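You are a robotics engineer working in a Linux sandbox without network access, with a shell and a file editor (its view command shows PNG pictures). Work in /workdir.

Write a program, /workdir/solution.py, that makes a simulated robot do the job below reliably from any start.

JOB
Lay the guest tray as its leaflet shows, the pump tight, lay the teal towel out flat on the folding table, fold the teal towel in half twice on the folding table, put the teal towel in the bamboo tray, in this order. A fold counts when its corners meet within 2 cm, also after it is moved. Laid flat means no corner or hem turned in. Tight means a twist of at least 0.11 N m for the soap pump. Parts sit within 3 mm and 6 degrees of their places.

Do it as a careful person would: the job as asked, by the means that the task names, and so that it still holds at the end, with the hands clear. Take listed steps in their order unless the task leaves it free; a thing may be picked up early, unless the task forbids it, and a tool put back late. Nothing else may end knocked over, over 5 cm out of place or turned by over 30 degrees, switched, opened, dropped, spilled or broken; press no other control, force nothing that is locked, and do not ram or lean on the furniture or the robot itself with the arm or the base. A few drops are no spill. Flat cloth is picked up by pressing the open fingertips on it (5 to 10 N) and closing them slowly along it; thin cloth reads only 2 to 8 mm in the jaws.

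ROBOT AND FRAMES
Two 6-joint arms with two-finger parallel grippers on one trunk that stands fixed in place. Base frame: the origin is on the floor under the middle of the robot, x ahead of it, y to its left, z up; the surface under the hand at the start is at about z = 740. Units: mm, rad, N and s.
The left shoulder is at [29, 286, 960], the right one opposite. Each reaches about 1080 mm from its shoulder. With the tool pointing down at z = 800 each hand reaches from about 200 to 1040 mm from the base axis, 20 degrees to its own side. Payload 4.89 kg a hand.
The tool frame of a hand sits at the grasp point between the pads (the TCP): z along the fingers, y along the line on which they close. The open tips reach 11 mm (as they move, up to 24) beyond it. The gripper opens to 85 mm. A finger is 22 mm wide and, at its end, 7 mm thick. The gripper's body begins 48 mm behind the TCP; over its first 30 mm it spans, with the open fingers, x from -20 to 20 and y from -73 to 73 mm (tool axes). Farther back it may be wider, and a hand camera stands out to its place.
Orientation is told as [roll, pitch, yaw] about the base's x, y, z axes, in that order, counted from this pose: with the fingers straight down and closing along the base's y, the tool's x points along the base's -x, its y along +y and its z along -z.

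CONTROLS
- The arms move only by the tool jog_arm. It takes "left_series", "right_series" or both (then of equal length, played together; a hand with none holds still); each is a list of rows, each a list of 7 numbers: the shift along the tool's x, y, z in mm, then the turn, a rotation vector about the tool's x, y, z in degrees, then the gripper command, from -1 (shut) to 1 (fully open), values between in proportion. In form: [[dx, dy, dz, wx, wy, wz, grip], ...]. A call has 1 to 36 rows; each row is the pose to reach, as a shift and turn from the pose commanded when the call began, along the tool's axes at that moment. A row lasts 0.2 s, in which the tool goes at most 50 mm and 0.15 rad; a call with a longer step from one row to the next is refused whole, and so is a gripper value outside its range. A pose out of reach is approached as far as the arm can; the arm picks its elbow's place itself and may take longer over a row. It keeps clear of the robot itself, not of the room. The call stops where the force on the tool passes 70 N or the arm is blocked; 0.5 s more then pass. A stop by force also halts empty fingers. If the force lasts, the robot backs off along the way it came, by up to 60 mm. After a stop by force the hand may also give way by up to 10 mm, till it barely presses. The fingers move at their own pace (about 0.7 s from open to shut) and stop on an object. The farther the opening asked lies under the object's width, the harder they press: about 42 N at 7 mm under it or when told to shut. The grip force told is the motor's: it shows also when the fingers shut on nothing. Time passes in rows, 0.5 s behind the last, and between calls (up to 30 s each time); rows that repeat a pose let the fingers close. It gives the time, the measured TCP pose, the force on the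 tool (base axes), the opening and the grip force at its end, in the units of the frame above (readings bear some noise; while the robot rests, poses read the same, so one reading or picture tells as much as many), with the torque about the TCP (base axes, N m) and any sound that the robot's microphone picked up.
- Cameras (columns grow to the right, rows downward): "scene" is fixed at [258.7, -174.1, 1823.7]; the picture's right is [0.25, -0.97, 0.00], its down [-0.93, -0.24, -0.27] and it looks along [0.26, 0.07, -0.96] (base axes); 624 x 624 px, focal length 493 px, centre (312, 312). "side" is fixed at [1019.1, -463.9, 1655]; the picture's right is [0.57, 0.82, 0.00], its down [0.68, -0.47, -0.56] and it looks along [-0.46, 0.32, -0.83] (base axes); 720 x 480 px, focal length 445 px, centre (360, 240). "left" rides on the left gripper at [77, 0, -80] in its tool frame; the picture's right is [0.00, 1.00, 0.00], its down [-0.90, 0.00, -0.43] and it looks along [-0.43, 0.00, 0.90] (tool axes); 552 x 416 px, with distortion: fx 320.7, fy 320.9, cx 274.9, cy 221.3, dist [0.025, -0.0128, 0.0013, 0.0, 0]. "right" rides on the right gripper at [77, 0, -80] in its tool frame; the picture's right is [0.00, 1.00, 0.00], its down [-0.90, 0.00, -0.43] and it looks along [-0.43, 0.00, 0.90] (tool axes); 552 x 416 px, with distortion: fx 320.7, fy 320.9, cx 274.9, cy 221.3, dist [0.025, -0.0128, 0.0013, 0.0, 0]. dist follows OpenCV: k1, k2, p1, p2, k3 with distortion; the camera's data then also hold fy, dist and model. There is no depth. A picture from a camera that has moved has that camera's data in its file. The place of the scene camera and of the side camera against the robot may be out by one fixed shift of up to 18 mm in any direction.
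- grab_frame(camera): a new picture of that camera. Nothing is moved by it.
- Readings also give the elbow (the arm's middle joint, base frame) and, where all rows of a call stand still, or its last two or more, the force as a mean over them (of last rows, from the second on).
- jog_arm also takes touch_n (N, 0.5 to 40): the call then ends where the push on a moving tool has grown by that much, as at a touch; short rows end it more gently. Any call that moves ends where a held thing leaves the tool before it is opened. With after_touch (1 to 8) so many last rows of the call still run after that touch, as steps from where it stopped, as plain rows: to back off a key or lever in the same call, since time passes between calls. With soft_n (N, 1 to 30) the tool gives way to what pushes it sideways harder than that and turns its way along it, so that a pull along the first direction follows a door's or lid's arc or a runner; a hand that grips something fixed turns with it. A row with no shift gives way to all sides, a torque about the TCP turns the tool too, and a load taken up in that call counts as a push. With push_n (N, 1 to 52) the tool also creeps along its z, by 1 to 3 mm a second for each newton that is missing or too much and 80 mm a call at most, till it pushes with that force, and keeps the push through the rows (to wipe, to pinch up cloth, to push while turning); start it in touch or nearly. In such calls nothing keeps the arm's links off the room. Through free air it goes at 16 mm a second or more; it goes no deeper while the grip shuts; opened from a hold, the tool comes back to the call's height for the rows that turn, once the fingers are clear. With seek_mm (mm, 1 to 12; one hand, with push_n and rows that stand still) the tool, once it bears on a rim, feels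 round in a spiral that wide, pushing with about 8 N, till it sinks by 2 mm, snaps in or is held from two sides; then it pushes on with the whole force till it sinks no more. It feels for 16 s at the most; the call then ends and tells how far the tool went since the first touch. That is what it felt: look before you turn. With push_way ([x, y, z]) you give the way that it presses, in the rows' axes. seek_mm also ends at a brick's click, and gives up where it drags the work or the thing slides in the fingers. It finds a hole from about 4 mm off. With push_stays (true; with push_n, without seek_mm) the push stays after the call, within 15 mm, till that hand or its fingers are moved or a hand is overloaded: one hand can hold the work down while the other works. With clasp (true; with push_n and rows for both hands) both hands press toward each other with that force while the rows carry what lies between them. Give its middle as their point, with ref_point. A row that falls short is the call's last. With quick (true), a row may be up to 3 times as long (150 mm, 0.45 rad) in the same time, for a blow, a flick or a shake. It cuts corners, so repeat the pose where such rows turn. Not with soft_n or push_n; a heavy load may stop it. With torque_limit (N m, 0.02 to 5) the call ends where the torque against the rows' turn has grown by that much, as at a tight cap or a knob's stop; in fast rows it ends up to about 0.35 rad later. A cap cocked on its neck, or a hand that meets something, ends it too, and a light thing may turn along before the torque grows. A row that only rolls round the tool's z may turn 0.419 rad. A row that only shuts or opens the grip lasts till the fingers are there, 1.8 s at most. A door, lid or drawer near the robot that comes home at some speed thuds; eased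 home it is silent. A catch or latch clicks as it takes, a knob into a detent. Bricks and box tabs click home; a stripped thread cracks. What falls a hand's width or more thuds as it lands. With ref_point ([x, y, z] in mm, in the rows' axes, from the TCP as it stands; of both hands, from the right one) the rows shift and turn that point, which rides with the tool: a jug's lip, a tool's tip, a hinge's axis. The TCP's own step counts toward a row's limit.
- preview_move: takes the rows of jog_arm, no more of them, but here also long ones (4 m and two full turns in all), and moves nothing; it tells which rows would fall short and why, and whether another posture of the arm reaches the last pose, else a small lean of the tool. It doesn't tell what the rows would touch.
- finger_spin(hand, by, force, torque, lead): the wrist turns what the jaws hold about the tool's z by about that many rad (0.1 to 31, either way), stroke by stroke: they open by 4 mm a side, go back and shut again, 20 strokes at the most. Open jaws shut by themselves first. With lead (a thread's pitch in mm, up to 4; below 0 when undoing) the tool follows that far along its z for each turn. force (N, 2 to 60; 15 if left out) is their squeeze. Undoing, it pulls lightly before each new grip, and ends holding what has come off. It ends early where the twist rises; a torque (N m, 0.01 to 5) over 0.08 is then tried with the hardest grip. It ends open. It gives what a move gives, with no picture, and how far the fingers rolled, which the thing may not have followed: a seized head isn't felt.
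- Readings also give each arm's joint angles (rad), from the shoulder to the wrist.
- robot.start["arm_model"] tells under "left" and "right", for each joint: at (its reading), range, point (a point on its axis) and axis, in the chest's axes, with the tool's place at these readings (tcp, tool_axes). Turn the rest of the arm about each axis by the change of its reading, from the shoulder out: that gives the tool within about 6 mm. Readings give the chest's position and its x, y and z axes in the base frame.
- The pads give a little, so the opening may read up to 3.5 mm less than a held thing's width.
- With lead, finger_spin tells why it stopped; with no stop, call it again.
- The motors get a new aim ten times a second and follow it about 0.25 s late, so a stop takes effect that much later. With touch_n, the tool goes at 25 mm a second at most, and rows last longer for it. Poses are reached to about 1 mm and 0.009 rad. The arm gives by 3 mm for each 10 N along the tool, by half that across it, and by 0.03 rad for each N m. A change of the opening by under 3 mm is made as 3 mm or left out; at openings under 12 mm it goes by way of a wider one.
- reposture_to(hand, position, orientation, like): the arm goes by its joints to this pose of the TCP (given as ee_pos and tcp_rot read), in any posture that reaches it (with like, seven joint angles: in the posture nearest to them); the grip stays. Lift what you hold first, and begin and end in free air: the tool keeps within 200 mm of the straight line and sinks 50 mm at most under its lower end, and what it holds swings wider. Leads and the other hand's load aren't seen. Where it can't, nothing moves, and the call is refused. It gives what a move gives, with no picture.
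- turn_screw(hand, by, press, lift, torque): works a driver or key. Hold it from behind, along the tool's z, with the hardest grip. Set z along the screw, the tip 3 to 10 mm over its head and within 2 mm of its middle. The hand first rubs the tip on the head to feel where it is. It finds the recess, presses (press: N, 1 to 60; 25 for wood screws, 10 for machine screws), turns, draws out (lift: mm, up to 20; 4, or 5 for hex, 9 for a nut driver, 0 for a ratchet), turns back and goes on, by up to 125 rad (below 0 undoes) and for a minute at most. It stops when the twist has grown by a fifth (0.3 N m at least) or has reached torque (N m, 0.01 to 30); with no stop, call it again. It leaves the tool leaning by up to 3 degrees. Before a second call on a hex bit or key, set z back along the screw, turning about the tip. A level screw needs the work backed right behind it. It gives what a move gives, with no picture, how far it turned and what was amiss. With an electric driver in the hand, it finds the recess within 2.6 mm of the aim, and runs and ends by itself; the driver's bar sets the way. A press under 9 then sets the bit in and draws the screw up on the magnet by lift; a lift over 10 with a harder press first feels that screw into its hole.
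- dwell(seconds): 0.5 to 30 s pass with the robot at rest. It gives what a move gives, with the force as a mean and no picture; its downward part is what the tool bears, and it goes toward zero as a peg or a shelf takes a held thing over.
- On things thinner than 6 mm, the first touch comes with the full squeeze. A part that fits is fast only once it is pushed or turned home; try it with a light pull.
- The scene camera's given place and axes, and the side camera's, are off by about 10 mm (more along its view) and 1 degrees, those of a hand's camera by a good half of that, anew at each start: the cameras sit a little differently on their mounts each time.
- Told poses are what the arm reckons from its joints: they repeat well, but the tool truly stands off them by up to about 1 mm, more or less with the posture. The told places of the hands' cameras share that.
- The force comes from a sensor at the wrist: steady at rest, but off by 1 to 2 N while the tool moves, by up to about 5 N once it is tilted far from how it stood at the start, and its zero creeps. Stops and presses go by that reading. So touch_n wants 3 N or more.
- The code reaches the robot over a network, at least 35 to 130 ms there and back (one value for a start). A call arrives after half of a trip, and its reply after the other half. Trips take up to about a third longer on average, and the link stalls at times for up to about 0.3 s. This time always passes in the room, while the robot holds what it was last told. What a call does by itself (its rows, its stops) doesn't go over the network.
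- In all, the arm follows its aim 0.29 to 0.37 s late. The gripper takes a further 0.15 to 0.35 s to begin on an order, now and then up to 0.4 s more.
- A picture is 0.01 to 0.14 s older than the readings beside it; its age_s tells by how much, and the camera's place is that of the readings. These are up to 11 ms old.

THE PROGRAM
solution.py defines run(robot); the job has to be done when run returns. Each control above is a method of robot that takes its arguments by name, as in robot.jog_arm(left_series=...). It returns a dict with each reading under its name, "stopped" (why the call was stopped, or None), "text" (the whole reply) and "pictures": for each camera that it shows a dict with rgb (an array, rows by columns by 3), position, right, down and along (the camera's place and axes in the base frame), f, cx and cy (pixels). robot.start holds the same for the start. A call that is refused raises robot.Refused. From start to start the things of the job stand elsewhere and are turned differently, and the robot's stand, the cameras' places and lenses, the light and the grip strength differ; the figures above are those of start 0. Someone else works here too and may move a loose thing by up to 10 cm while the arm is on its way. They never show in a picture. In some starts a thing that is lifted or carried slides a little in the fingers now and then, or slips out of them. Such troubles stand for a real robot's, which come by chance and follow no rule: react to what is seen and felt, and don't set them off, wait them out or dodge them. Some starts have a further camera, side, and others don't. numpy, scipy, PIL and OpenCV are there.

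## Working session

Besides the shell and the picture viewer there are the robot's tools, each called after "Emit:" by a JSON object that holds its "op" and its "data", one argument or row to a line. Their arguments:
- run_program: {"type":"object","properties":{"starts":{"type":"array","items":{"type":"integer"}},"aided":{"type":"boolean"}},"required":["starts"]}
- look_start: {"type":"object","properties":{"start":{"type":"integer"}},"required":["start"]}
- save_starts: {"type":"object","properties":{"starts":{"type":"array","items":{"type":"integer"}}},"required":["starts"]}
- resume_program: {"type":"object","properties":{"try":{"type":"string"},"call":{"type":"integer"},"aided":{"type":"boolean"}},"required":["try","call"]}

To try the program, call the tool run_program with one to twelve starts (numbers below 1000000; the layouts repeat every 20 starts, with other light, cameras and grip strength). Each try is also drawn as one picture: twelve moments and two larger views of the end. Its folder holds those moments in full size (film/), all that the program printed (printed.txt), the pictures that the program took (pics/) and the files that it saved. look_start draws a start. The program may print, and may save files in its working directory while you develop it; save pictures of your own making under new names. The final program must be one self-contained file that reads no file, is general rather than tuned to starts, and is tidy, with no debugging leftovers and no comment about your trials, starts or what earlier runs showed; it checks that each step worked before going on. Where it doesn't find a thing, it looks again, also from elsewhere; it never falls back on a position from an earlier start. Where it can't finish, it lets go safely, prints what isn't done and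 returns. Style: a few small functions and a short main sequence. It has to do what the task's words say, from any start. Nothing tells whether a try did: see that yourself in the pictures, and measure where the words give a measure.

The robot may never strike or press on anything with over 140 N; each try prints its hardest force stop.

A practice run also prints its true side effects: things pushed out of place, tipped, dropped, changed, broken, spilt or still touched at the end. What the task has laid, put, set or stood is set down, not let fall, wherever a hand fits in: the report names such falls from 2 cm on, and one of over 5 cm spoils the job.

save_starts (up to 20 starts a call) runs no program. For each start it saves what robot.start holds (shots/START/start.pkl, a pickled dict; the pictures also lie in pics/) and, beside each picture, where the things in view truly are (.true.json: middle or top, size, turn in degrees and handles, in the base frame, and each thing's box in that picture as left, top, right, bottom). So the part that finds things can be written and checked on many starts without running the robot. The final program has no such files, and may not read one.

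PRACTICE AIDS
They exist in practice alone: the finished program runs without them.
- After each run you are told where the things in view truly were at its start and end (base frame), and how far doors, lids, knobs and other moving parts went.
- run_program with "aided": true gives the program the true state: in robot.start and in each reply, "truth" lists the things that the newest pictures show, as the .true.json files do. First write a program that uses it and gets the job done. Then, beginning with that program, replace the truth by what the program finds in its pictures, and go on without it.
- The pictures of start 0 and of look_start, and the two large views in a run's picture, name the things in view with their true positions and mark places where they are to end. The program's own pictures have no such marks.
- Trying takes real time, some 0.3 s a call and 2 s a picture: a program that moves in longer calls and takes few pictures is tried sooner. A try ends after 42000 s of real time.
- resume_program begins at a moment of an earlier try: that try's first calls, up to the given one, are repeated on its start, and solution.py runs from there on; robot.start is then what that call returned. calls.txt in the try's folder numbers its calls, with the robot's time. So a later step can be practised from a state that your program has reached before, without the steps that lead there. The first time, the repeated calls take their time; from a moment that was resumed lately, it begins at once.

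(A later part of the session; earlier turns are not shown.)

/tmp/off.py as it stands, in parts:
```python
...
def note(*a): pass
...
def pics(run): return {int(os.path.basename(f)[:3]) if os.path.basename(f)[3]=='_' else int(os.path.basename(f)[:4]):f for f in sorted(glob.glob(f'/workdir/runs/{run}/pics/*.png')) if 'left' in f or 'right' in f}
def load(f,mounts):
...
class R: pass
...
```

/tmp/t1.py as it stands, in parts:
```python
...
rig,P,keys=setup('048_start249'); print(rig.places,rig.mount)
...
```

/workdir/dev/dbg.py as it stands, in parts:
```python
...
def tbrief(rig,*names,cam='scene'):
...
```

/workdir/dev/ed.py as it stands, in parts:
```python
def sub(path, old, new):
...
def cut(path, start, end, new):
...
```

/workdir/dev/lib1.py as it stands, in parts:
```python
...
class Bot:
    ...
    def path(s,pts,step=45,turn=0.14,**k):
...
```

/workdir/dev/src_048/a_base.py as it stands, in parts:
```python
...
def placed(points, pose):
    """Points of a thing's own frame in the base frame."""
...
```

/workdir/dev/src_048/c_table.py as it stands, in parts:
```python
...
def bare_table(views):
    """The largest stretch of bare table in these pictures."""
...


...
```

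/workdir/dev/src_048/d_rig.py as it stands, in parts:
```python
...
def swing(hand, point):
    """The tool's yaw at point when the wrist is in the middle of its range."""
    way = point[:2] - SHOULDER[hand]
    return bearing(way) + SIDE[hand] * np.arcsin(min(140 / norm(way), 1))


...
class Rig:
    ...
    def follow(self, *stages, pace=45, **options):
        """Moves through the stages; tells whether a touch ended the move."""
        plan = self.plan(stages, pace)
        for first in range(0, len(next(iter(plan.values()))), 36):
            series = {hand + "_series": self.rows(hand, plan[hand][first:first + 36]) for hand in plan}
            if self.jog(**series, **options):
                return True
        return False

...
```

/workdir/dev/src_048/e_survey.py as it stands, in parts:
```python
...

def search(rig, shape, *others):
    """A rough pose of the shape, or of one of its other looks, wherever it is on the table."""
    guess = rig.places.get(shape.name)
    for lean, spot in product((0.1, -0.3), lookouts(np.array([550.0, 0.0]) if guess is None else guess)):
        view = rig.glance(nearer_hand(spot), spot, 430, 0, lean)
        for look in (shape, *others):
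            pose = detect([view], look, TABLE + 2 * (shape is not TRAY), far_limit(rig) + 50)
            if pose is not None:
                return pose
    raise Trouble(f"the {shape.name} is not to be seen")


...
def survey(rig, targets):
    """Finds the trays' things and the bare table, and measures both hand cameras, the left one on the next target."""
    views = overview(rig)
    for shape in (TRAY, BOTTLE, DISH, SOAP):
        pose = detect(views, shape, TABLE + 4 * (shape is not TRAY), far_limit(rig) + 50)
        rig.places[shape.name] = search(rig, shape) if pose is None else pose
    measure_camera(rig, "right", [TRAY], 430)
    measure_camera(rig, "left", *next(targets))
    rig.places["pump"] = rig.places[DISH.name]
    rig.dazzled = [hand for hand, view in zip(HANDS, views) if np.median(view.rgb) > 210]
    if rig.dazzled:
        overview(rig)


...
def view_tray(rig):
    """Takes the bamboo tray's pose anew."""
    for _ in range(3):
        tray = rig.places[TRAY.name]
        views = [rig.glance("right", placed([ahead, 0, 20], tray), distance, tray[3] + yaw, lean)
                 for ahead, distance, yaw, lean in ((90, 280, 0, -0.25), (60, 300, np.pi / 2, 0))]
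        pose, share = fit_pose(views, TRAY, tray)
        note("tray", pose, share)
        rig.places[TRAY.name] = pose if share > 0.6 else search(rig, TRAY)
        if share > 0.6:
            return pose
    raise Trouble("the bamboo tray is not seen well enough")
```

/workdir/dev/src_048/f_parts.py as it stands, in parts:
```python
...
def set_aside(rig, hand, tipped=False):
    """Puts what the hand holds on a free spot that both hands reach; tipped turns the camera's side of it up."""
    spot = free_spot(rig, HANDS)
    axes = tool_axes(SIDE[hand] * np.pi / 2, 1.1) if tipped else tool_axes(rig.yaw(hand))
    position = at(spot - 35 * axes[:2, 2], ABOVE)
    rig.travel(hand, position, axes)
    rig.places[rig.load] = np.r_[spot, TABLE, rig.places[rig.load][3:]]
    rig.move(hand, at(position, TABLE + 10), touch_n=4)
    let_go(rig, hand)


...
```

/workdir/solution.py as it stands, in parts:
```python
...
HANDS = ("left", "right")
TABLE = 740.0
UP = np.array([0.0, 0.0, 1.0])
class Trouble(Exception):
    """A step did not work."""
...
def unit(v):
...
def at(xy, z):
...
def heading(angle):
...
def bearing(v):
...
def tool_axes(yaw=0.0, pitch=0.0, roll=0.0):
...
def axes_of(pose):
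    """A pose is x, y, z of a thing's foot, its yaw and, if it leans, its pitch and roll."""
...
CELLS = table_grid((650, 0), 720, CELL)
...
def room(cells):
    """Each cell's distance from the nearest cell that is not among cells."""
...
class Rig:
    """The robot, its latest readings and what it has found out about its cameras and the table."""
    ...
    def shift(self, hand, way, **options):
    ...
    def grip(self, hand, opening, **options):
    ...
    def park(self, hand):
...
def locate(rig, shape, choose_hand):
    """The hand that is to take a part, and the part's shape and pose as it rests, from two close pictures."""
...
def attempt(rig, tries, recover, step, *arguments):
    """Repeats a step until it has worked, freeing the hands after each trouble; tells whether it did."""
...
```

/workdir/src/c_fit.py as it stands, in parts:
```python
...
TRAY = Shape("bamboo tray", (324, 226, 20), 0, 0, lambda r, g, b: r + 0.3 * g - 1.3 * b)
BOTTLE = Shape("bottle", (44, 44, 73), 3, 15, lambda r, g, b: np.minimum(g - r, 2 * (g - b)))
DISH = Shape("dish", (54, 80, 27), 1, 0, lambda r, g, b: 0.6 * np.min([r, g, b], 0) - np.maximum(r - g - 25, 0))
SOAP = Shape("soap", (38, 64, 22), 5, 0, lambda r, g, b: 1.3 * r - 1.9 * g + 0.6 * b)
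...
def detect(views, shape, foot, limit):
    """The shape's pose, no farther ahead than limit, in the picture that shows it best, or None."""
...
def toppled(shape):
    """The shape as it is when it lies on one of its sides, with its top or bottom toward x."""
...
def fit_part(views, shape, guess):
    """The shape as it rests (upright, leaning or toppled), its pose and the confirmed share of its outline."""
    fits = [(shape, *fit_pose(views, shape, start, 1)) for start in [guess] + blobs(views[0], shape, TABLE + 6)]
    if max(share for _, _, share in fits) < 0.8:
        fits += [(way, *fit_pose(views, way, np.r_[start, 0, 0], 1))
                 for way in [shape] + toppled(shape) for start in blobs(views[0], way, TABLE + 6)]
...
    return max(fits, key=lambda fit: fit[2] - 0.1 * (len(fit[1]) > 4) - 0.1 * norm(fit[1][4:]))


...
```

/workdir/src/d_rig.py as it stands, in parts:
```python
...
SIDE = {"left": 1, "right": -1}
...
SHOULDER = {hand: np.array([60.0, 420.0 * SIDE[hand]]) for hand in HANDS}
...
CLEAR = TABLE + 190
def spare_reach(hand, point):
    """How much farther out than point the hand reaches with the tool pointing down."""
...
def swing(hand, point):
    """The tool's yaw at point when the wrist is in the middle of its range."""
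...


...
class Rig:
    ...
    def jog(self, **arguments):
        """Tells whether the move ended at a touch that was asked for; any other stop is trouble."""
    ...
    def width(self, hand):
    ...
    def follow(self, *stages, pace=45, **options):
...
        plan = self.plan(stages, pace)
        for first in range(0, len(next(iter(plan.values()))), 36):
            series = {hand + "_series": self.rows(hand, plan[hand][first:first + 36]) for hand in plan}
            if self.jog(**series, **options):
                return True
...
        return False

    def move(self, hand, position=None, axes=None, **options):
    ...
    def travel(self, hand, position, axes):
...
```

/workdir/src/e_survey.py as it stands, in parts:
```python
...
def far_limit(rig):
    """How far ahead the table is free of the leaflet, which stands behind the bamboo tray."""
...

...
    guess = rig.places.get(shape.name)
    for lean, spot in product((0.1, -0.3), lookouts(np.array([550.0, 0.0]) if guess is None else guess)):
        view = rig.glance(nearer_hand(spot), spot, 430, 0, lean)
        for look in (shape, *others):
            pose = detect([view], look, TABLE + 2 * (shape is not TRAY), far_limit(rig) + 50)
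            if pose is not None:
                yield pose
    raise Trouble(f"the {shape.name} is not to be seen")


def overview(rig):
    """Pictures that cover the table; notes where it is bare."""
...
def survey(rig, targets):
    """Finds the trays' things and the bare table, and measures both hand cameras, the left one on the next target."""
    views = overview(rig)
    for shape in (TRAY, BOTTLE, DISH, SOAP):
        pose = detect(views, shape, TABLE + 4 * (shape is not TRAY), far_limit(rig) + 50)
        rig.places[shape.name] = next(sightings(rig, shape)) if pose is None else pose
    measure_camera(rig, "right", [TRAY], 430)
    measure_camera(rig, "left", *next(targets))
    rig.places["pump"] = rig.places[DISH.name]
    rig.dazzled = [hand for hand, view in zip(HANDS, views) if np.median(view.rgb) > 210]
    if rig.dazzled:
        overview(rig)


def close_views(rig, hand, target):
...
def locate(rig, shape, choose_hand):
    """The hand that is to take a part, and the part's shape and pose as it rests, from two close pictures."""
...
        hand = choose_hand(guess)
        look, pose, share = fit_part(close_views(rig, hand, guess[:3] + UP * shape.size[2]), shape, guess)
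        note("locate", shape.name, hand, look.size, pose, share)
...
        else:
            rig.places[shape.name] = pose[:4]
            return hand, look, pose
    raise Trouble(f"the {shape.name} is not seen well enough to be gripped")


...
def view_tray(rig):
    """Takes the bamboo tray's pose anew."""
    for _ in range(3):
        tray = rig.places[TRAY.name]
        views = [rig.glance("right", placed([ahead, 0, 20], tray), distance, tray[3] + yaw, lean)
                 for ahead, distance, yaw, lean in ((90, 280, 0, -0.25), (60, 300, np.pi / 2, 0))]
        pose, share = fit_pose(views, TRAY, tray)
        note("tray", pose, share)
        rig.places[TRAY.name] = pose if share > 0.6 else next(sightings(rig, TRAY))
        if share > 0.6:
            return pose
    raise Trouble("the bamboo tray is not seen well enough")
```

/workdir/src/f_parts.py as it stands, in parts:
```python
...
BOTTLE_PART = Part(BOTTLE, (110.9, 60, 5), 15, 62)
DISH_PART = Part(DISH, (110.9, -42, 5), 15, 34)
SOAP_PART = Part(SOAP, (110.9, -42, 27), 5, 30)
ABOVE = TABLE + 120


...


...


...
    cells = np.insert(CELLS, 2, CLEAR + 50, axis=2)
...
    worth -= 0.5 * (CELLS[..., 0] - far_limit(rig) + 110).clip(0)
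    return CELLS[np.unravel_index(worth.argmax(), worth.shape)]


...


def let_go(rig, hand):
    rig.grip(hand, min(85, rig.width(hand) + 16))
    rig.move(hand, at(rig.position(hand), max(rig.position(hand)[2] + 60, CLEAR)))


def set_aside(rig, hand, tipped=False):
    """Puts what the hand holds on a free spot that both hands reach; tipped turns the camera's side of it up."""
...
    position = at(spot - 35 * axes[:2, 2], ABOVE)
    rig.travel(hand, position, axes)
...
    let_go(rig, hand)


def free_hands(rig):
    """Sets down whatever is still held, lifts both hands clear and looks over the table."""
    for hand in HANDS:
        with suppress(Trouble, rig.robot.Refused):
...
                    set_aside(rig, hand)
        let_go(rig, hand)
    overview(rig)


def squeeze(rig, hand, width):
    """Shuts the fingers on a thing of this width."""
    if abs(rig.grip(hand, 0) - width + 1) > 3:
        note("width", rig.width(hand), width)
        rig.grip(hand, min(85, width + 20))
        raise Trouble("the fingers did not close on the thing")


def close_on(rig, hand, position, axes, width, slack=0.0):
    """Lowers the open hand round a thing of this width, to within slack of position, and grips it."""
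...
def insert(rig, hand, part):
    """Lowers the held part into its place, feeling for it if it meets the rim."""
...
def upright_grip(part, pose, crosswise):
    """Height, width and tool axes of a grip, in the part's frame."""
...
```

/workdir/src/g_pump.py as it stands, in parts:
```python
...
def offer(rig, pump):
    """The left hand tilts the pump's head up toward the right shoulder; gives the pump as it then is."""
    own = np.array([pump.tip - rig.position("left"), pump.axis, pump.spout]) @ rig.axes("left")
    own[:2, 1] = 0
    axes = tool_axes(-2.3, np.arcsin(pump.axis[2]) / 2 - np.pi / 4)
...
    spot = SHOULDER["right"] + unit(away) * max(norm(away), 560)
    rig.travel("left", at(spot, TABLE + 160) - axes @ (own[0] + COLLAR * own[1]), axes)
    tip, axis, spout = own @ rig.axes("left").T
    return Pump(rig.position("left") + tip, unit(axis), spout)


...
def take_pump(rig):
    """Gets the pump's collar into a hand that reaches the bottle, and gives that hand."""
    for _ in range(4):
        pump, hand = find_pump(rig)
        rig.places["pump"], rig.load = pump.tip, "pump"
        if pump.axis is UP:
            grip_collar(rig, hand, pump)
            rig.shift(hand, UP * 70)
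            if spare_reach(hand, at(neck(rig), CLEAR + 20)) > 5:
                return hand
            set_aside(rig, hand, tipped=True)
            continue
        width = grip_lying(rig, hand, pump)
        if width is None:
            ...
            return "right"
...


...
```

```bash
cd /workdir; cp dev/solution_048.py solution.py; rm -rf dev/src_048; cp -r src dev/src_048
cat > /tmp/p1.py <<'E'
from ed import *
sub('d_rig.py','''    way = point[:2] - SHOULDER[hand]
    return bearing(way) + SIDE[hand] * np.arcsin(min(140 / norm(way), 1))
''','''    way = point[..., :2] - SHOULDER[hand]
    return bearing(way.T).T + SIDE[hand] * np.arcsin(140 / np.maximum(norm(way, axis=-1), 140))
''')
sub('d_rig.py','''        """Moves through the stages; tells whether a touch ended the move."""
''','''        """Moves through the stages, leaving out the first if the other arm bars it; tells whether a touch ended it."""
''')
sub('d_rig.py','''            if self.jog(**series, **options):
                return True
        return False
''','''            if self.jog(**series, **options):
                return True
            if stages[1:] and not first and "row 1: the arm would meet the other arm" in self.state["text"]:
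                return self.follow(*stages[1:], pace=pace, **options)
        return False
''')
sub('c_fit.py','''    return max(fits, key=lambda fit: fit[2] - 0.1 * (len(fit[1]) > 4) - 0.1 * norm(fit[1][4:]))
''','''    fits = [(way, pose, share * (pose[2] > TABLE - 6)) for way, pose, share in fits]
    return max(fits, key=lambda fit: fit[2] - 0.1 * (len(fit[1]) > 4) - 0.1 * norm(fit[1][4:]))
''')
sub('e_survey.py','''def search(rig, shape, *others):
    """A rough pose of the shape, or of one of its other looks, wherever it is on the table."""
''','''def sightings(rig, shape, *others):
    """Rough poses of whatever on the table looks like the shape, or like one of its other looks."""
''')
sub('e_survey.py','''            if pose is not None:
                return pose
    raise''','''            if pose is not None:
                yield pose
    raise''')
sub('e_survey.py','= search(rig, shape) if pose is None else pose','= next(sightings(rig, shape)) if pose is None else pose')
sub('e_survey.py','else search(rig, TRAY)','else next(sightings(rig, TRAY))')
cut('e_survey.py','''    for _ in range(4):
        guess = rig.places[shape.name]''','''    raise Trouble(f"the {shape.name} is not seen well''','''    guess, misses = rig.places[shape.name], []
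    others = (pose for pose in sightings(rig, shape, *toppled(shape))
              if sum(norm(pose[:2] - miss[:2]) < 40 for miss in misses) < 2)
    for _ in range(16):
        hand = choose_hand(guess)
        look, pose, share = fit_part(close_views(rig, hand, guess[:3] + UP * shape.size[2]), shape, guess)
        note("locate", shape.name, hand, look.size, pose, share)
        if share < 0.5 or pose[0] > far_limit(rig) + 50:
            misses.append(guess)
            guess = next(others)
        elif norm(pose[:2] - guess[:2]) > 50 or choose_hand(pose) != hand:
            guess = pose[:4]
        else:
            rig.places[shape.name] = pose[:4]
            return hand, look, pose
''')
cut('f_parts.py','def free_spot(','def let_go(','''def tipped_yaw(hand, spots):
    """The yaw at which a tipped tool points inward and a little toward its shoulder, so that the forearm stays high."""
    return swing(hand, spots + [0, 200 * SIDE[hand]]) + 1.05 * SIDE[hand]


def crowding(rig, hand):
    """For a tipped hand at each cell, how far gripper, wrist and forearm come too near the bottle and the leaflet."""
    yaw = tipped_yaw(hand, CELLS).T
    links = [CELLS + way * heading(yaw + SIDE[hand] * bend).T for way, bend in ((110, 0), (215, 0), (315, 0.42))]
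    bottle = rig.places[BOTTLE.name][:2]
    return sum((130 - norm(link - bottle, axis=2)).clip(0) + (link[..., 0] - far_limit(rig)).clip(0) for link in links)


def free_spot(rig, shunned=0.0):
    """The roomiest spot of bare table that both hands reach."""
    cells = np.insert(CELLS, 2, CLEAR + 50, axis=2)
    spare = np.min([spare_reach(hand, cells) for hand in HANDS], 0)
    worth = room(rig.bare) - shunned - 0.03 * abs(CELLS[..., 1]) + np.minimum(spare - 20, 0)
    worth -= 0.5 * (CELLS[..., 0] - far_limit(rig) + 110).clip(0)
    return CELLS[np.unravel_index(worth.argmax(), worth.shape)]


def expect_load(rig, spot):
    """Notes where the thing that was carried last is to be looked for."""
    rig.places[rig.load] = np.r_[spot[:2], TABLE, rig.places[rig.load][3:]]


''')
cut('f_parts.py','    spot = free_spot(rig, HANDS)','def squeeze(','''    spot = free_spot(rig, crowding(rig, hand) if tipped else 0)
    axes = tool_axes(tipped_yaw(hand, spot), 1.1) if tipped else tool_axes(rig.yaw(hand))
    position = at(spot - 35 * axes[:2, 2], ABOVE)
    rig.travel(hand, position, axes)
    if not rig.move(hand, at(position, TABLE + 10), touch_n=4):
        raise Trouble("the hand does not get down to the table")
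    expect_load(rig, spot)
    let_go(rig, hand)


def free_hands(rig):
    """Sets down whatever is still held, lifts both hands clear and looks over the table."""
    for hand in HANDS:
        with suppress(Trouble, rig.robot.Refused):
            if rig.load and rig.opening[hand] == 0:
                expect_load(rig, rig.position(hand))
                if rig.width(hand) > 2:
                    set_aside(rig, hand)
        let_go(rig, hand)
    overview(rig)


''')
sub('g_pump.py','free_spot(rig, HANDS)','free_spot(rig)')
E
cd dev; PYTHONPATH=. python3 /tmp/p1.py; cd ..; diff -r dev/src_048 src | grep -c '^[<>]'; grep -n "swing(\|free_spot(" src/*.py; grep -n "def table_grid" -A6 src/*.py
```

```text
77
src/d_rig.py:22:def swing(hand, point):
src/d_rig.py:99:                row[3:] = row[3:] if axes is None else split_axes(axes, swing(hand, row))
src/d_rig.py:100:                row[5] = np.clip(row[5], swing(hand, row) - 3, swing(hand, row) + 3)
src/f_parts.py:14:    return swing(hand, spots + [0, 200 * SIDE[hand]]) + 1.05 * SIDE[hand]
src/f_parts.py:25:def free_spot(rig, shunned=0.0):
src/f_parts.py:46:    spot = free_spot(rig, crowding(rig, hand) if tipped else 0)
src/g_pump.py:95:    away = free_spot(rig) - SHOULDER["right"]
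src/i_cloth.py:67:        reached = abs(yaw - swing(hand, point)) < 2.8 and spare_reach(hand, at(point, CLEAR)) > 30
src/c_pump.py:64:def table_grid(middle, half, step):
src/c_pump.py-65-    span = np.arange(-half, half + 1, step)
src/c_pump.py-66-    return np.stack(np.meshgrid(span + middle[0], span + middle[1], indexing="ij"), -1).astype(float)
src/c_pump.py-67-
src/c_pump.py-68-
src/c_pump.py-69-def peaks(score, window, count):
src/c_pump.py-70-    rows, columns = np.nonzero(score == ndimage.maximum_filter(score, window))
```

```bash
cd /workdir; cat > /tmp/t2.py <<'E'
exec(open('/tmp/off.py').read())
sys.path.insert(0,'/tmp'); from fk import fk
import pickle
np.set_printoptions(precision=0,suppress=True,linewidth=200)
def ik(hand,pos,axes):
    def err(x):
        P,T=fk(hand,[x[0],x[1],0,*x[2:]]); return np.r_[P[-1]-pos,200*Rotation.from_matrix(T.T@axes).as_rotvec()]
    az=swing(hand,pos+[0,200*SIDE[hand],0])
    r=least_squares(err,[-SIDE[hand]*az,0.6,1.7,2.2,1.0,1.0]); q=[r.x[0],r.x[1],0,*r.x[2:]]
    return q,fk(hand,q)[0],r.cost
cache={}
if os.path.exists('/tmp/bare.pkl'): cache=pickle.load(open('/tmp/bare.pkl','rb'))
for run in sorted(glob.glob('/workdir/runs/04[68]_*')):
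    run=os.path.basename(run)
    if run not in cache:
        P=pics(run); keys=[k for k in sorted(P) if k>0]; m={h:np.zeros(6) for h in HANDS}
        views=[load(P[k],m) for k in keys[:4]]
        cache[run]=bare_table(views),detect(views,TRAY,TABLE,np.inf)
    rig=R(); rig.bare,tray=cache[run]
    if tray is None: continue
    rig.places={TRAY.name:tray,BOTTLE.name:np.r_[placed(BOTTLE_PART.place,tray),0]}
    rm=room(rig.bare); idx=lambda s:np.unravel_index(norm(CELLS-s,axis=2).argmin(),rm.shape)
    s=free_spot(rig); out=f"{run[-3:]} plain {s} room {rm[idx(s)]:.0f}"
    for hand in HANDS:
        c=crowding(rig,hand); s=free_spot(rig,c); axes=tool_axes(tipped_yaw(hand,s),1.1); pos=at(s-35*axes[:2,2],765)
        q,Pt,cost=ik(hand,pos,axes); W2=pos-242*axes[:,2]; b=rig.places[BOTTLE.name][:2]
        out+=f" | {hand[0]} {s} room {rm[idx(s)]:.0f} cr {c[idx(s)]:.0f} F{Pt[4]} dF {norm(Pt[4][:2]-b):.0f} dW {norm(W2[:2]-b):.0f} lf {W2[0]-far_limit(rig):.0f} q4 {q[3]:.1f}"+(' !!' if cost>1 else '')
    print(out)
pickle.dump(cache,open('/tmp/bare.pkl','wb'))
E
python3 /tmp/t2.py; python3 /tmp/t1.py | sed -n 2,7p
```

```text
228 plain [474.  72.] room 108 | l [474.  72.] room 108 cr 0 F[306. 233. 790.] dF 657 dW 634 lf -77 q4 2.3 | r [474.  72.] room 108 cr 0 F[339. -78. 796.] dF 384 dW 265 lf -18 q4 1.9
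229 plain [ 422. -104.] room 119 | l [ 422. -104.] room 119 cr 0 F[301.  40. 801.] dF 408 dW 293 lf -37 q4 1.9 | r [ 402. -128.] room 100 cr 3 F[ 228. -291.  790.] dF 357 dW 139 lf -168 q4 2.5
230 plain [ 474. -124.] room 127 | l [ 474. -124.] room 127 cr 0 F[347.  22. 799.] dF 449 dW 302 lf -75 q4 1.8 | r [ 470. -128.] room 124 cr 0 F[ 283. -292.  788.] dF 395 dW 133 lf -184 q4 2.4
231 plain [582.  12.] room 99 | l [ 414. -212.] room 99 cr 0 F[306. -75. 808.] dF 380 dW 210 lf -49 q4 1.6 | r [ 414. -212.] room 99 cr 0 F[  80. -137.  884.] dF 549 dW 205 lf -241 q4 3.9
232 plain [538. -80.] room 132 | l [538. -80.] room 132 cr 0 F[394.  72. 794.] dF 402 dW 291 lf -65 q4 1.8 | r [ 510. -120.] room 107 cr 0 F[ 319. -284.  788.] dF 377 dW 160 lf -172 q4 2.3
233 plain [ 558. -140.] room 104 | l [ 558. -140.] room 104 cr 0 F[421.   9. 795.] dF 448 dW 310 lf -52 q4 1.6 | r [ 546. -152.] room 92 cr 0 F[ 338. -317.  787.] dF 407 dW 137 lf -171 q4 2.3
234 plain [634. 132.] room 132 | l [634. 132.] room 132 cr 0 F[425. 296. 787.] dF 701 dW 710 lf -6 q4 2.1 | r [570. 136.] room 124 cr 0 F[431. -14. 795.] dF 428 dW 343 lf 21 q4 1.6
235 plain [498. -84.] room 148 | l [498. -84.] room 148 cr 0 F[361.  66. 796.] dF 431 dW 326 lf -53 q4 1.8 | r [ 466. -128.] room 114 cr 0 F[ 279. -292.  788.] dF 380 dW 143 lf -176 q4 2.4
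236 plain [ 442. -200.] room 143 | l [ 442. -200.] room 143 cr 0 F[329. -61. 805.] dF 407 dW 283 lf -22 q4 1.6 | r [ 438. -204.] room 140 cr 0 F[ 119. -120.  906.] dF 539 dW 142 lf -201 q4 3.9
237 plain [598. 136.] room 104 | l [598. 136.] room 104 cr 0 F[391. 300. 787.] dF 659 dW 674 lf -0 q4 2.1 | r [ 418. -116.] room 97 cr 0 F[ 246. -279.  790.] dF 397 dW 128 lf -180 q4 2.4
238 plain [598. 164.] room 115 | l [598. 164.] room 115 cr 0 F[381. 328. 786.] dF 575 dW 557 lf -68 q4 2.2 | r [470. -64.] room 72 cr 1 F[ 305. -224.  791.] dF 382 dW 137 lf -153 q4 2.2
239 plain [450.  -4.] room 108 | l [450.  -4.] room 108 cr 0 F[306. 150. 794.] dF 455 dW 332 lf -105 q4 2.1 | r [422. 240.] room 80 cr 0 F[315. 104. 809.] dF 419 dW 296 lf -68 q4 1.5
240 plain [526.  44.] room 109 | l [526.  44.] room 109 cr 0 F[357. 204. 790.] dF 693 dW 660 lf -66 q4 2.1 | r [526.  44.] room 109 cr 0 F[ 378. -110.  793.] dF 424 dW 280 lf -33 q4 1.9
241 plain [614. 212.] room 127 | l [614. 212.] room 127 cr 0 F[377. 374. 786.] dF 677 dW 646 lf -130 q4 2.2 | r [614. 212.] room 127 cr 0 F[479.  65. 795.] dF 373 dW 277 lf 8 q4 1.3
242 plain [654. 188.] room 117 | l [654. 188.] room 117 cr 0 F[425. 350. 786.] dF 612 dW 636 lf 9 q4 2.1 | r [542. 204.] room 80 cr 0 F[415.  60. 798.] dF 371 dW 299 lf 26 q4 1.4
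243 plain [ 502. -264.] room 136 | l [ 502. -264.] room 136 cr 0 F[ 386. -125.  803.] dF 485 dW 354 lf -8 q4 1.3 | r [ 502. -264.] room 136 cr 0 F[ 239. -420.  786.] dF 451 dW 153 lf -207 q4 2.5
244 plain [430. -52.] room 80 | l [430. -52.] room 80 cr 0 F[299.  97. 798.] dF 487 dW 336 lf -113 q4 2.0 | r [426. -60.] room 75 cr 2 F[ 271. -218.  792.] dF 398 dW 118 lf -168 q4 2.3
245 plain [570.  20.] room 129 | l [550.  24.] room 124 cr 0 F[383. 183. 790.] dF 542 dW 549 lf 16 q4 2.0 | r [ 382. -236.] room 80 cr 0 F[  25. -199.  840.] dF 580 dW 265 lf -292 q4 3.8
246 plain [362. -64.] room 116 | l [362. -64.] room 116 cr 0 F[246.  80. 805.] dF 391 dW 277 lf -64 q4 2.1 | r [342. -96.] room 96 cr 0 F[ -2. -55. 840.] dF 547 dW 146 lf -172 q4 4.1
247 plain [502. -72.] room 104 | l [502. -72.] room 104 cr 0 F[363.  79. 795.] dF 414 dW 269 lf -96 q4 1.9 | r [494. -84.] room 95 cr 0 F[ 319. -246.  789.] dF 377 dW 144 lf -167 q4 2.2
248 plain [482.  84.] room 108 | l [482.  84.] room 108 cr 0 F[309. 246. 789.] dF 671 dW 657 lf -68 q4 2.3 | r [482.  84.] room 108 cr 0 F[348. -65. 796.] dF 388 dW 290 lf -0 q4 1.9
249 plain [ 418. -104.] room 120 | l [ 418. -104.] room 120 cr 0 F[297.  40. 802.] dF 406 dW 296 lf -31 q4 1.9 | r [ 394. -132.] room 99 cr 0 F[ 61. -64. 871.] dF 549 dW 142 lf -170 q4 4.1
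250 plain [ 478. -120.] room 124 | l [ 478. -120.] room 124 cr 0 F[350.  26. 798.] dF 447 dW 310 lf -65 q4 1.8 | r [ 466. -132.] room 116 cr 0 F[ 278. -296.  788.] dF 393 dW 134 lf -183 q4 2.4
251 plain [ 398. -212.] room 98 | l [ 398. -212.] room 98 cr 0 F[292. -76. 810.] dF 380 dW 209 lf -47 q4 1.6 | r [ 398. -212.] room 98 cr 0 F[  55. -149.  866.] dF 556 dW 208 lf -246 q4 3.9
292 295 (27, 80, 54) [319.74 449.77 752.87  -0.01  -0.13   0.04] 0.35121951219512193
316 318 (27, 80, 54) [374.29 286.19 750.33   1.52   0.53   0.17] 0.40804597701149425
339 341 (27, 54, 80) [357.2  377.32 763.62  -0.1    0.1   -0.16] 0.4494949494949495
362 364 (27, 54, 80) [423.58 470.73 773.87   1.61  -0.16   0.95] 0.5662650602409639
249 251 (54, 80, 27) [444.89 397.88 780.99   1.53] 0.36
233 236 (54, 80, 27) [ 574.26 -345.59  762.23    0.68] 0.9908256880733946
```

```bash
cd /workdir; sed -i 's/T.T@axes/T@axes/; s/\[-SIDE\[hand\]\*az,0.6,1.7,2.2,1.0,1.0\]/[-SIDE[hand]*az,0.6,1.3,1.2,0.7,1.0]/' /tmp/t2.py; sed -i 's/q4 {q\[3\]:.1f}/q {np.round(q,1)[3:].tolist()}/' /tmp/t2.py; python3 /tmp/t2.py | sed 's/room/rm/g'
```

```text
228 plain [474.  72.] rm 108 | l [474.  72.] rm 108 cr 0 F[531. 411. 946.] dF 765 dW 634 lf -77 q [1.9, 1.8, 0.7, 0.7] | r [474.  72.] rm 108 cr 0 F[ 632. -232.  946.] dF 120 dW 265 lf -18 q [1.5, 1.6, 0.7, 0.6]
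229 plain [ 422. -104.] rm 119 | l [ 422. -104.] rm 119 cr 0 F[609. 182. 947.] dF 435 dW 293 lf -37 q [1.5, 1.6, 0.7, 0.6] | r [ 402. -128.] rm 100 cr 3 F[ 403. -471.  946.] dF 284 dW 139 lf -168 q [2.3, 2.0, 0.7, 0.6]
230 plain [ 474. -124.] rm 127 | l [ 474. -124.] rm 127 cr 0 F[660. 163. 947.] dF 446 dW 302 lf -75 q [1.3, 1.5, 0.7, 0.6] | r [ 470. -128.] rm 124 cr 0 F[ 479. -471.  946.] dF 274 dW 133 lf -184 q [2.1, 1.9, 0.7, 0.6]
231 plain [582.  12.] rm 99 | l [ 414. -212.] rm 99 cr 0 F[651.  32. 948.] dF 353 dW 210 lf -49 q [1.1, 1.3, 0.7, 0.6] | r [ 414. -212.] rm 99 cr 0 F[ 332. -542.  948.] dF 349 dW 205 lf -241 q [2.4, 2.1, 0.7, 0.6]
232 plain [538. -80.] rm 132 | l [538. -80.] rm 132 cr 0 F[689. 228. 946.] dF 430 dW 291 lf -65 q [1.3, 1.5, 0.7, 0.6] | r [ 510. -120.] rm 107 cr 0 F[ 529. -463.  946.] dF 305 dW 160 lf -172 q [1.9, 1.8, 0.7, 0.7]
233 plain [ 558. -140.] rm 104 | l [ 558. -140.] rm 104 cr 0 F[734. 154. 946.] dF 454 dW 310 lf -52 q [1.0, 1.3, 0.7, 0.6] | r [ 546. -152.] rm 92 cr 0 F[ 545. -495.  946.] dF 280 dW 137 lf -171 q [1.9, 1.8, 0.7, 0.6]
234 plain [634. 132.] rm 132 | l [634. 132.] rm 132 cr 0 F[653. 475. 945.] dF 828 dW 710 lf -6 q [1.5, 1.6, 0.7, 0.7] | r [570. 136.] rm 124 cr 0 F[ 742. -160.  946.] dF 198 dW 343 lf 21 q [0.9, 1.3, 0.7, 0.6]
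235 plain [498. -84.] rm 148 | l [498. -84.] rm 148 cr 0 F[658. 219. 946.] dF 467 dW 326 lf -53 q [1.4, 1.5, 0.7, 0.6] | r [ 466. -128.] rm 114 cr 0 F[ 475. -471.  946.] dF 288 dW 143 lf -176 q [2.1, 1.9, 0.7, 0.6]
236 plain [ 442. -200.] rm 143 | l [ 442. -200.] rm 143 cr 0 F[668.  55. 948.] dF 426 dW 283 lf -22 q [1.0, 1.3, 0.7, 0.6] | r [ 438. -204.] rm 140 cr 0 F[ 372. -539.  947.] dF 286 dW 142 lf -201 q [2.3, 2.0, 0.7, 0.6]
237 plain [598. 136.] rm 104 | l [598. 136.] rm 104 cr 0 F[612. 479. 946.] dF 790 dW 674 lf -0 q [1.6, 1.7, 0.7, 0.7] | r [ 418. -116.] rm 97 cr 0 F[ 433. -459.  946.] dF 257 dW 128 lf -180 q [2.2, 2.0, 0.7, 0.6]
238 plain [598. 164.] rm 115 | l [598. 164.] rm 115 cr 0 F[594. 508. 946.] dF 675 dW 557 lf -68 q [1.7, 1.7, 0.7, 0.6] | r [470. -64.] rm 72 cr 1 F[ 533. -402.  946.] dF 282 dW 137 lf -153 q [1.9, 1.8, 0.7, 0.7]
239 plain [450.  -4.] rm 108 | l [450.  -4.] rm 108 cr 0 F[568. 318. 946.] dF 474 dW 332 lf -105 q [1.8, 1.7, 0.7, 0.6] | r [422. 240.] rm 80 cr 0 F[666.   4. 948.] dF 154 dW 296 lf -68 q [0.9, 1.2, 0.7, 0.6]
240 plain [526.  44.] rm 109 | l [526.  44.] rm 109 cr 0 F[602. 379. 945.] dF 794 dW 660 lf -66 q [1.7, 1.7, 0.7, 0.7] | r [526.  44.] rm 109 cr 0 F[ 659. -273.  946.] dF 140 dW 280 lf -33 q [1.4, 1.6, 0.7, 0.6]
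241 plain [614. 212.] rm 127 | l [614. 212.] rm 127 cr 0 F[581. 554. 946.] dF 765 dW 646 lf -130 q [1.7, 1.7, 0.7, 0.6] | r [614. 212.] rm 127 cr 0 F[801. -75. 947.] dF 129 dW 277 lf 8 q [-0.0, 0.8, 0.7, 0.7] !!
242 plain [654. 188.] rm 117 | l [654. 188.] rm 117 cr 0 F[641. 531. 946.] dF 744 dW 636 lf 9 q [1.5, 1.6, 0.7, 0.6] | r [542. 204.] rm 80 cr 0 F[747. -69. 947.] dF 163 dW 299 lf 26 q [0.7, 1.1, 0.7, 0.6]
243 plain [ 502. -264.] rm 136 | l [ 502. -264.] rm 136 cr 0 F[736. -16. 948.] dF 498 dW 354 lf -8 q [0.4, 1.0, 0.7, 0.6] | r [ 502. -264.] rm 136 cr 0 F[ 408. -591.  948.] dF 284 dW 153 lf -207 q [2.2, 1.9, 0.7, 0.6]
244 plain [430. -52.] rm 80 | l [430. -52.] rm 80 cr 0 F[585. 254. 946.] dF 481 dW 336 lf -113 q [1.7, 1.7, 0.7, 0.6] | r [426. -60.] rm 75 cr 2 F[ 494. -397.  946.] dF 248 dW 118 lf -168 q [2.0, 1.9, 0.7, 0.7]
245 plain [570.  20.] rm 129 | l [550.  24.] rm 124 cr 0 F[638. 356. 946.] dF 674 dW 549 lf 16 q [1.6, 1.6, 0.7, 0.7] | r [ 382. -236.] rm 80 cr 0 F[ 261. -550.  950.] dF 406 dW 265 lf -292 q [2.6, 2.2, 0.8, 0.6]
246 plain [362. -64.] rm 116 | l [362. -64.] rm 116 cr 0 F[541. 227. 947.] dF 419 dW 277 lf -64 q [1.8, 1.7, 0.7, 0.6] | r [342. -96.] rm 96 cr 0 F[ 372. -438.  946.] dF 291 dW 146 lf -172 q [2.4, 2.1, 0.7, 0.6]
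247 plain [502. -72.] rm 104 | l [502. -72.] rm 104 cr 0 F[655. 235. 946.] dF 412 dW 269 lf -96 q [1.4, 1.5, 0.7, 0.6] | r [494. -84.] rm 95 cr 0 F[ 541. -425.  946.] dF 289 dW 144 lf -167 q [1.9, 1.8, 0.7, 0.7]
248 plain [482.  84.] rm 108 | l [482.  84.] rm 108 cr 0 F[529. 424. 946.] dF 785 dW 657 lf -68 q [1.9, 1.8, 0.7, 0.7] | r [482.  84.] rm 108 cr 0 F[ 645. -217.  946.] dF 146 dW 290 lf -0 q [1.4, 1.5, 0.7, 0.6]
249 plain [ 418. -104.] rm 120 | l [ 418. -104.] rm 120 cr 0 F[606. 181. 947.] dF 438 dW 296 lf -31 q [1.5, 1.6, 0.7, 0.6] | r [ 394. -132.] rm 99 cr 0 F[ 389. -475.  946.] dF 287 dW 142 lf -170 q [2.3, 2.1, 0.7, 0.6]
250 plain [ 478. -120.] rm 124 | l [ 478. -120.] rm 124 cr 0 F[661. 169. 947.] dF 453 dW 310 lf -65 q [1.3, 1.5, 0.7, 0.6] | r [ 466. -132.] rm 116 cr 0 F[ 471. -475.  946.] dF 276 dW 134 lf -183 q [2.1, 1.9, 0.7, 0.6]
251 plain [ 398. -212.] rm 98 | l [ 398. -212.] rm 98 cr 0 F[639.  28. 948.] dF 352 dW 209 lf -47 q [1.1, 1.3, 0.7, 0.6] | r [ 398. -212.] rm 98 cr 0 F[ 309. -539.  949.] dF 351 dW 208 lf -246 q [2.5, 2.1, 0.7, 0.6]
```

```bash
cd /workdir; cat > /tmp/p2.py <<'E'
from ed import *
cut('f_parts.py','def crowding(','def free_spot(','''def crowding(rig, hand):
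    """For a tipped hand at each cell, how far its links are too near the bottle or the leaflet, or out of reach."""
    yaw = tipped_yaw(hand, CELLS).T
    links = np.array([CELLS + way * heading(yaw + SIDE[hand] * bend).T for way, bend in TIPPED_LINKS])
    excess = [130 - norm(links - rig.places[BOTTLE.name][:2], axis=-1), links[..., 0] - far_limit(rig),
              norm(links - SHOULDER[hand], axis=-1) - 800]
    return np.clip(excess, 0, None).sum((0, 1))


''')
sub('f_parts.py','ABOVE = TABLE + 120\n','ABOVE = TABLE + 120\nTIPPED_LINKS = ((140, 0), (245, 0), (345, 0.38))  # how far behind and at what angle gripper, wrist and forearm are\n')
sub('c_fit.py','''    fits = [(way, pose, share * (pose[2] > TABLE - 6)) for way, pose, share in fits]
    return max(fits, key=lambda fit: fit[2] - 0.1 * (len(fit[1]) > 4) - 0.1 * norm(fit[1][4:]))
''','''    fits = [(way, pose, share * (pose[2] > TABLE - 6) - 0.1 * norm(pose[4:])) for way, pose, share in fits]
    return max(fits, key=lambda fit: fit[2] - 0.1 * (len(fit[1]) > 4))
''')
E
cd dev; PYTHONPATH=. python3 /tmp/p2.py; cd ..; python3 /tmp/t2.py | sed 's/room/rm/g; s/plain[^|]*|//; s/, 0\.[67], 0\.[67]\]/]/g' 
cat > dev/e14.py <<'E'

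# ---- harness: topple or drop the dish and the soap, then recover
_jog=Rig.jog
def jog(rig,**a):
    try: return _jog(rig,**a)
    finally:
        for line in rig.state['text'].split('\n'):
            if any(k in line for k in ('leant','out of reach','blocked','thud')): note('  !',line[:170])
Rig.jog=jog
_aside=set_aside
def set_aside(rig,hand,tipped=False):
    _aside(rig,hand,tipped); note('aside',hand,tipped,rig.load,rig.places[rig.load][:2])
def upset(rig,part,kind,rnd):
    rig.load=part.shape.name
    hand,shape,pose=locate(rig,part.shape,nearer_hand if kind==1 and part is DISH_PART else carrier)
    height,width,axes=upright_grip(part,pose,rnd.random()<0.5)
    close_on(rig,hand,placed(UP*height,pose),axes_of(pose)@axes,width); rig.move(hand,at(pose,CLEAR))
    note('UPSET',part.shape.name,kind,hand)
    if kind<2: set_aside(rig,hand,True); return
    goal=placed(part.place,rig.places[TRAY.name]); share=rnd.uniform(0.2,1.0) if hand=='right' else 0.3
    rig.travel(hand,at(pose[:2]+share*(goal[:2]-pose[:2]),CLEAR),tool_axes(rnd.uniform(-1,1),rnd.uniform(-.3,.3)))
    rig.grip(hand,85); rig.grip(hand,0); rig.shift(hand,at(unit(goal[:2]-pose[:2])*50,0))
    note('dropped at',rig.position(hand)); free_hands(rig)
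def run(robot):
    rig=Rig(robot); rnd=np.random.default_rng(int(abs(robot.start['left_ee_pos'][0]*10+robot.start['right_ee_pos'][1]*100)))
    ways=[(carrier,),(carrier,),(carrier,True),(nearer_hand,),(carrier,False,20),(nearer_hand,True,20)]
    targets=[([BOTTLE,DISH,SOAP],330),([BOTTLE,DISH,SOAP],390),([TRAY],430)]
    steps=[("finding",6,free_hands,survey,cycle(targets)),("bottle",12,free_hands,lay_part,BOTTLE_PART,cycle(ways)),("pump",16,free_hands,mount_pump),
           ("upset dish",2,free_hands,upset,DISH_PART,rnd.integers(4),rnd),("dish",12,free_hands,lay_part,DISH_PART,cycle(ways)),
           ("upset soap",2,free_hands,upset,SOAP_PART,rnd.integers(3),rnd),("soap",12,free_hands,lay_part,SOAP_PART,cycle(ways))]
    for s in steps:
        ok=attempt(rig,*s[1:]); note('done' if ok else 'FAILED',s[0])
        if s[0].startswith('upset'): tbrief(rig,'soap dish' if 'dish' in s[0] else 'guest soap')
    for hand in HANDS: rig.park(hand)
    note('END',[l for l in rig.state['text'].split('\n') if 'hardest' in l])
E
dev/build.sh full dev/e14.py; wc -l solution.py
```

```text
228  l [474.  72.] rm 108 cr 0 F[531. 411. 946.] dF 765 dW 634 lf -77 q [1.9, 1.8] | r [ 406. -196.] rm 106 cr 0 F[ 336. -529.  948.] dF 327 dW 184 lf -229 q [2.4, 2.1]
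229  l [ 422. -104.] rm 119 cr 0 F[609. 182. 947.] dF 435 dW 293 lf -37 q [1.5, 1.6] | r [ 402. -128.] rm 100 cr 0 F[ 403. -471.  946.] dF 284 dW 139 lf -168 q [2.3, 2.0]
230  l [ 474. -124.] rm 127 cr 0 F[660. 163. 947.] dF 446 dW 302 lf -75 q [1.3, 1.5] | r [ 470. -128.] rm 124 cr 0 F[ 479. -471.  946.] dF 274 dW 133 lf -184 q [2.1, 1.9]
231  l [ 414. -212.] rm 99 cr 0 F[651.  32. 948.] dF 353 dW 210 lf -49 q [1.1, 1.3] | r [ 414. -212.] rm 99 cr 0 F[ 332. -542.  948.] dF 349 dW 205 lf -241 q [2.4, 2.1]
232  l [538. -80.] rm 132 cr 0 F[689. 228. 946.] dF 430 dW 291 lf -65 q [1.3, 1.5] | r [ 510. -120.] rm 107 cr 3 F[ 529. -463.  946.] dF 305 dW 160 lf -172 q [1.9, 1.8]
233  l [ 558. -132.] rm 100 cr 0 F[731. 164. 946.] dF 464 dW 321 lf -54 q [1.0, 1.3] | r [ 550. -148.] rm 96 cr 1 F[ 552. -492.  946.] dF 272 dW 129 lf -164 q [1.8, 1.8]
234  l [634. 132.] rm 132 cr 0 F[653. 475. 945.] dF 828 dW 710 lf -6 q [1.5, 1.6] | r [546. 136.] rm 120 cr 0 F[ 723. -157.  946.] dF 197 dW 342 lf -0 q [1.0, 1.3]
235  l [498. -84.] rm 148 cr 0 F[658. 219. 946.] dF 467 dW 326 lf -53 q [1.4, 1.5] | r [ 470. -120.] rm 120 cr 2 F[ 486. -463.  946.] dF 274 dW 129 lf -167 q [2.0, 1.9]
236  l [ 442. -200.] rm 143 cr 0 F[668.  55. 948.] dF 426 dW 283 lf -22 q [1.0, 1.3] | r [ 442. -200.] rm 143 cr 0 F[ 381. -536.  947.] dF 277 dW 133 lf -194 q [2.3, 2.0]
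237  l [598. 136.] rm 104 cr 0 F[612. 479. 946.] dF 790 dW 674 lf -0 q [1.6, 1.7] | r [ 414. -116.] rm 97 cr 0 F[ 429. -459.  946.] dF 260 dW 132 lf -184 q [2.2, 2.0]
238  l [598. 164.] rm 115 cr 0 F[594. 508. 946.] dF 675 dW 557 lf -68 q [1.7, 1.7] | r [474. -60.] rm 76 cr 1 F[ 541. -397.  946.] dF 274 dW 130 lf -147 q [1.9, 1.8]
239  l [450.  -4.] rm 108 cr 0 F[568. 318. 946.] dF 474 dW 332 lf -105 q [1.8, 1.7] | r [418. -44.] rm 75 cr 0 F[ 501. -377.  946.] dF 272 dW 130 lf -158 q [2.0, 1.9]
240  l [526.  44.] rm 109 cr 0 F[602. 379. 945.] dF 794 dW 660 lf -66 q [1.7, 1.7] | r [526.  44.] rm 109 cr 0 F[ 659. -273.  946.] dF 140 dW 280 lf -33 q [1.4, 1.6]
241  l [614. 212.] rm 127 cr 0 F[581. 554. 946.] dF 765 dW 646 lf -130 q [1.7, 1.7] | r [510. -60.] rm 61 cr 0 F[ 575. -398.  946.] dF 268 dW 130 lf -170 q [1.8, 1.8]
242  l [638. 192.] rm 107 cr 0 F[621. 535. 946.] dF 748 dW 640 lf -10 q [1.6, 1.6] | r [446. 204.] rm 70 cr 0 F[672. -51. 948.] dF 161 dW 305 lf -60 q [1.0, 1.3]
243  l [ 462. -200.] rm 106 cr 0 F[683.  60. 947.] dF 571 dW 427 lf -53 q [1.0, 1.3] | r [ 502. -264.] rm 136 cr 0 F[ 408. -591.  948.] dF 284 dW 153 lf -207 q [2.2, 1.9]
244  l [430. -52.] rm 80 cr 0 F[585. 254. 946.] dF 481 dW 336 lf -113 q [1.7, 1.7] | r [418. -64.] rm 68 cr 0 F[ 483. -401.  946.] dF 260 dW 130 lf -178 q [2.1, 1.9]
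245  l [454.  24.] rm 121 cr 0 F[550. 354. 946.] dF 671 dW 535 lf -75 q [1.8, 1.8] | r [ 382. -236.] rm 80 cr 0 F[ 261. -550.  950.] dF 406 dW 265 lf -292 q [2.6, 2.2, 0.8, 0.6]
246  l [362. -64.] rm 116 cr 0 F[541. 227. 947.] dF 419 dW 277 lf -64 q [1.8, 1.7] | r [ 342. -100.] rm 94 cr 1 F[ 367. -442.  946.] dF 297 dW 152 lf -175 q [2.4, 2.1]
247  l [502. -72.] rm 104 cr 0 F[655. 235. 946.] dF 412 dW 269 lf -96 q [1.4, 1.5] | r [494. -84.] rm 95 cr 0 F[ 541. -425.  946.] dF 289 dW 144 lf -167 q [1.9, 1.8]
248  l [482.  84.] rm 108 cr 0 F[529. 424. 946.] dF 785 dW 657 lf -68 q [1.9, 1.8] | r [482.  84.] rm 108 cr 0 F[ 645. -217.  946.] dF 146 dW 290 lf -0 q [1.4, 1.5]
249  l [ 418. -104.] rm 120 cr 0 F[606. 181. 947.] dF 438 dW 296 lf -31 q [1.5, 1.6] | r [ 394. -128.] rm 100 cr 0 F[ 393. -471.  946.] dF 281 dW 137 lf -167 q [2.3, 2.1]
250  l [ 478. -120.] rm 124 cr 0 F[661. 169. 947.] dF 453 dW 310 lf -65 q [1.3, 1.5] | r [ 466. -132.] rm 116 cr 0 F[ 471. -475.  946.] dF 276 dW 134 lf -183 q [2.1, 1.9]
251  l [ 398. -212.] rm 98 cr 0 F[639.  28. 948.] dF 352 dW 209 lf -47 q [1.1, 1.3] | r [ 398. -212.] rm 98 cr 0 F[ 309. -539.  949.] dF 351 dW 208 lf -246 q [2.5, 2.1]
1759 solution.py
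```

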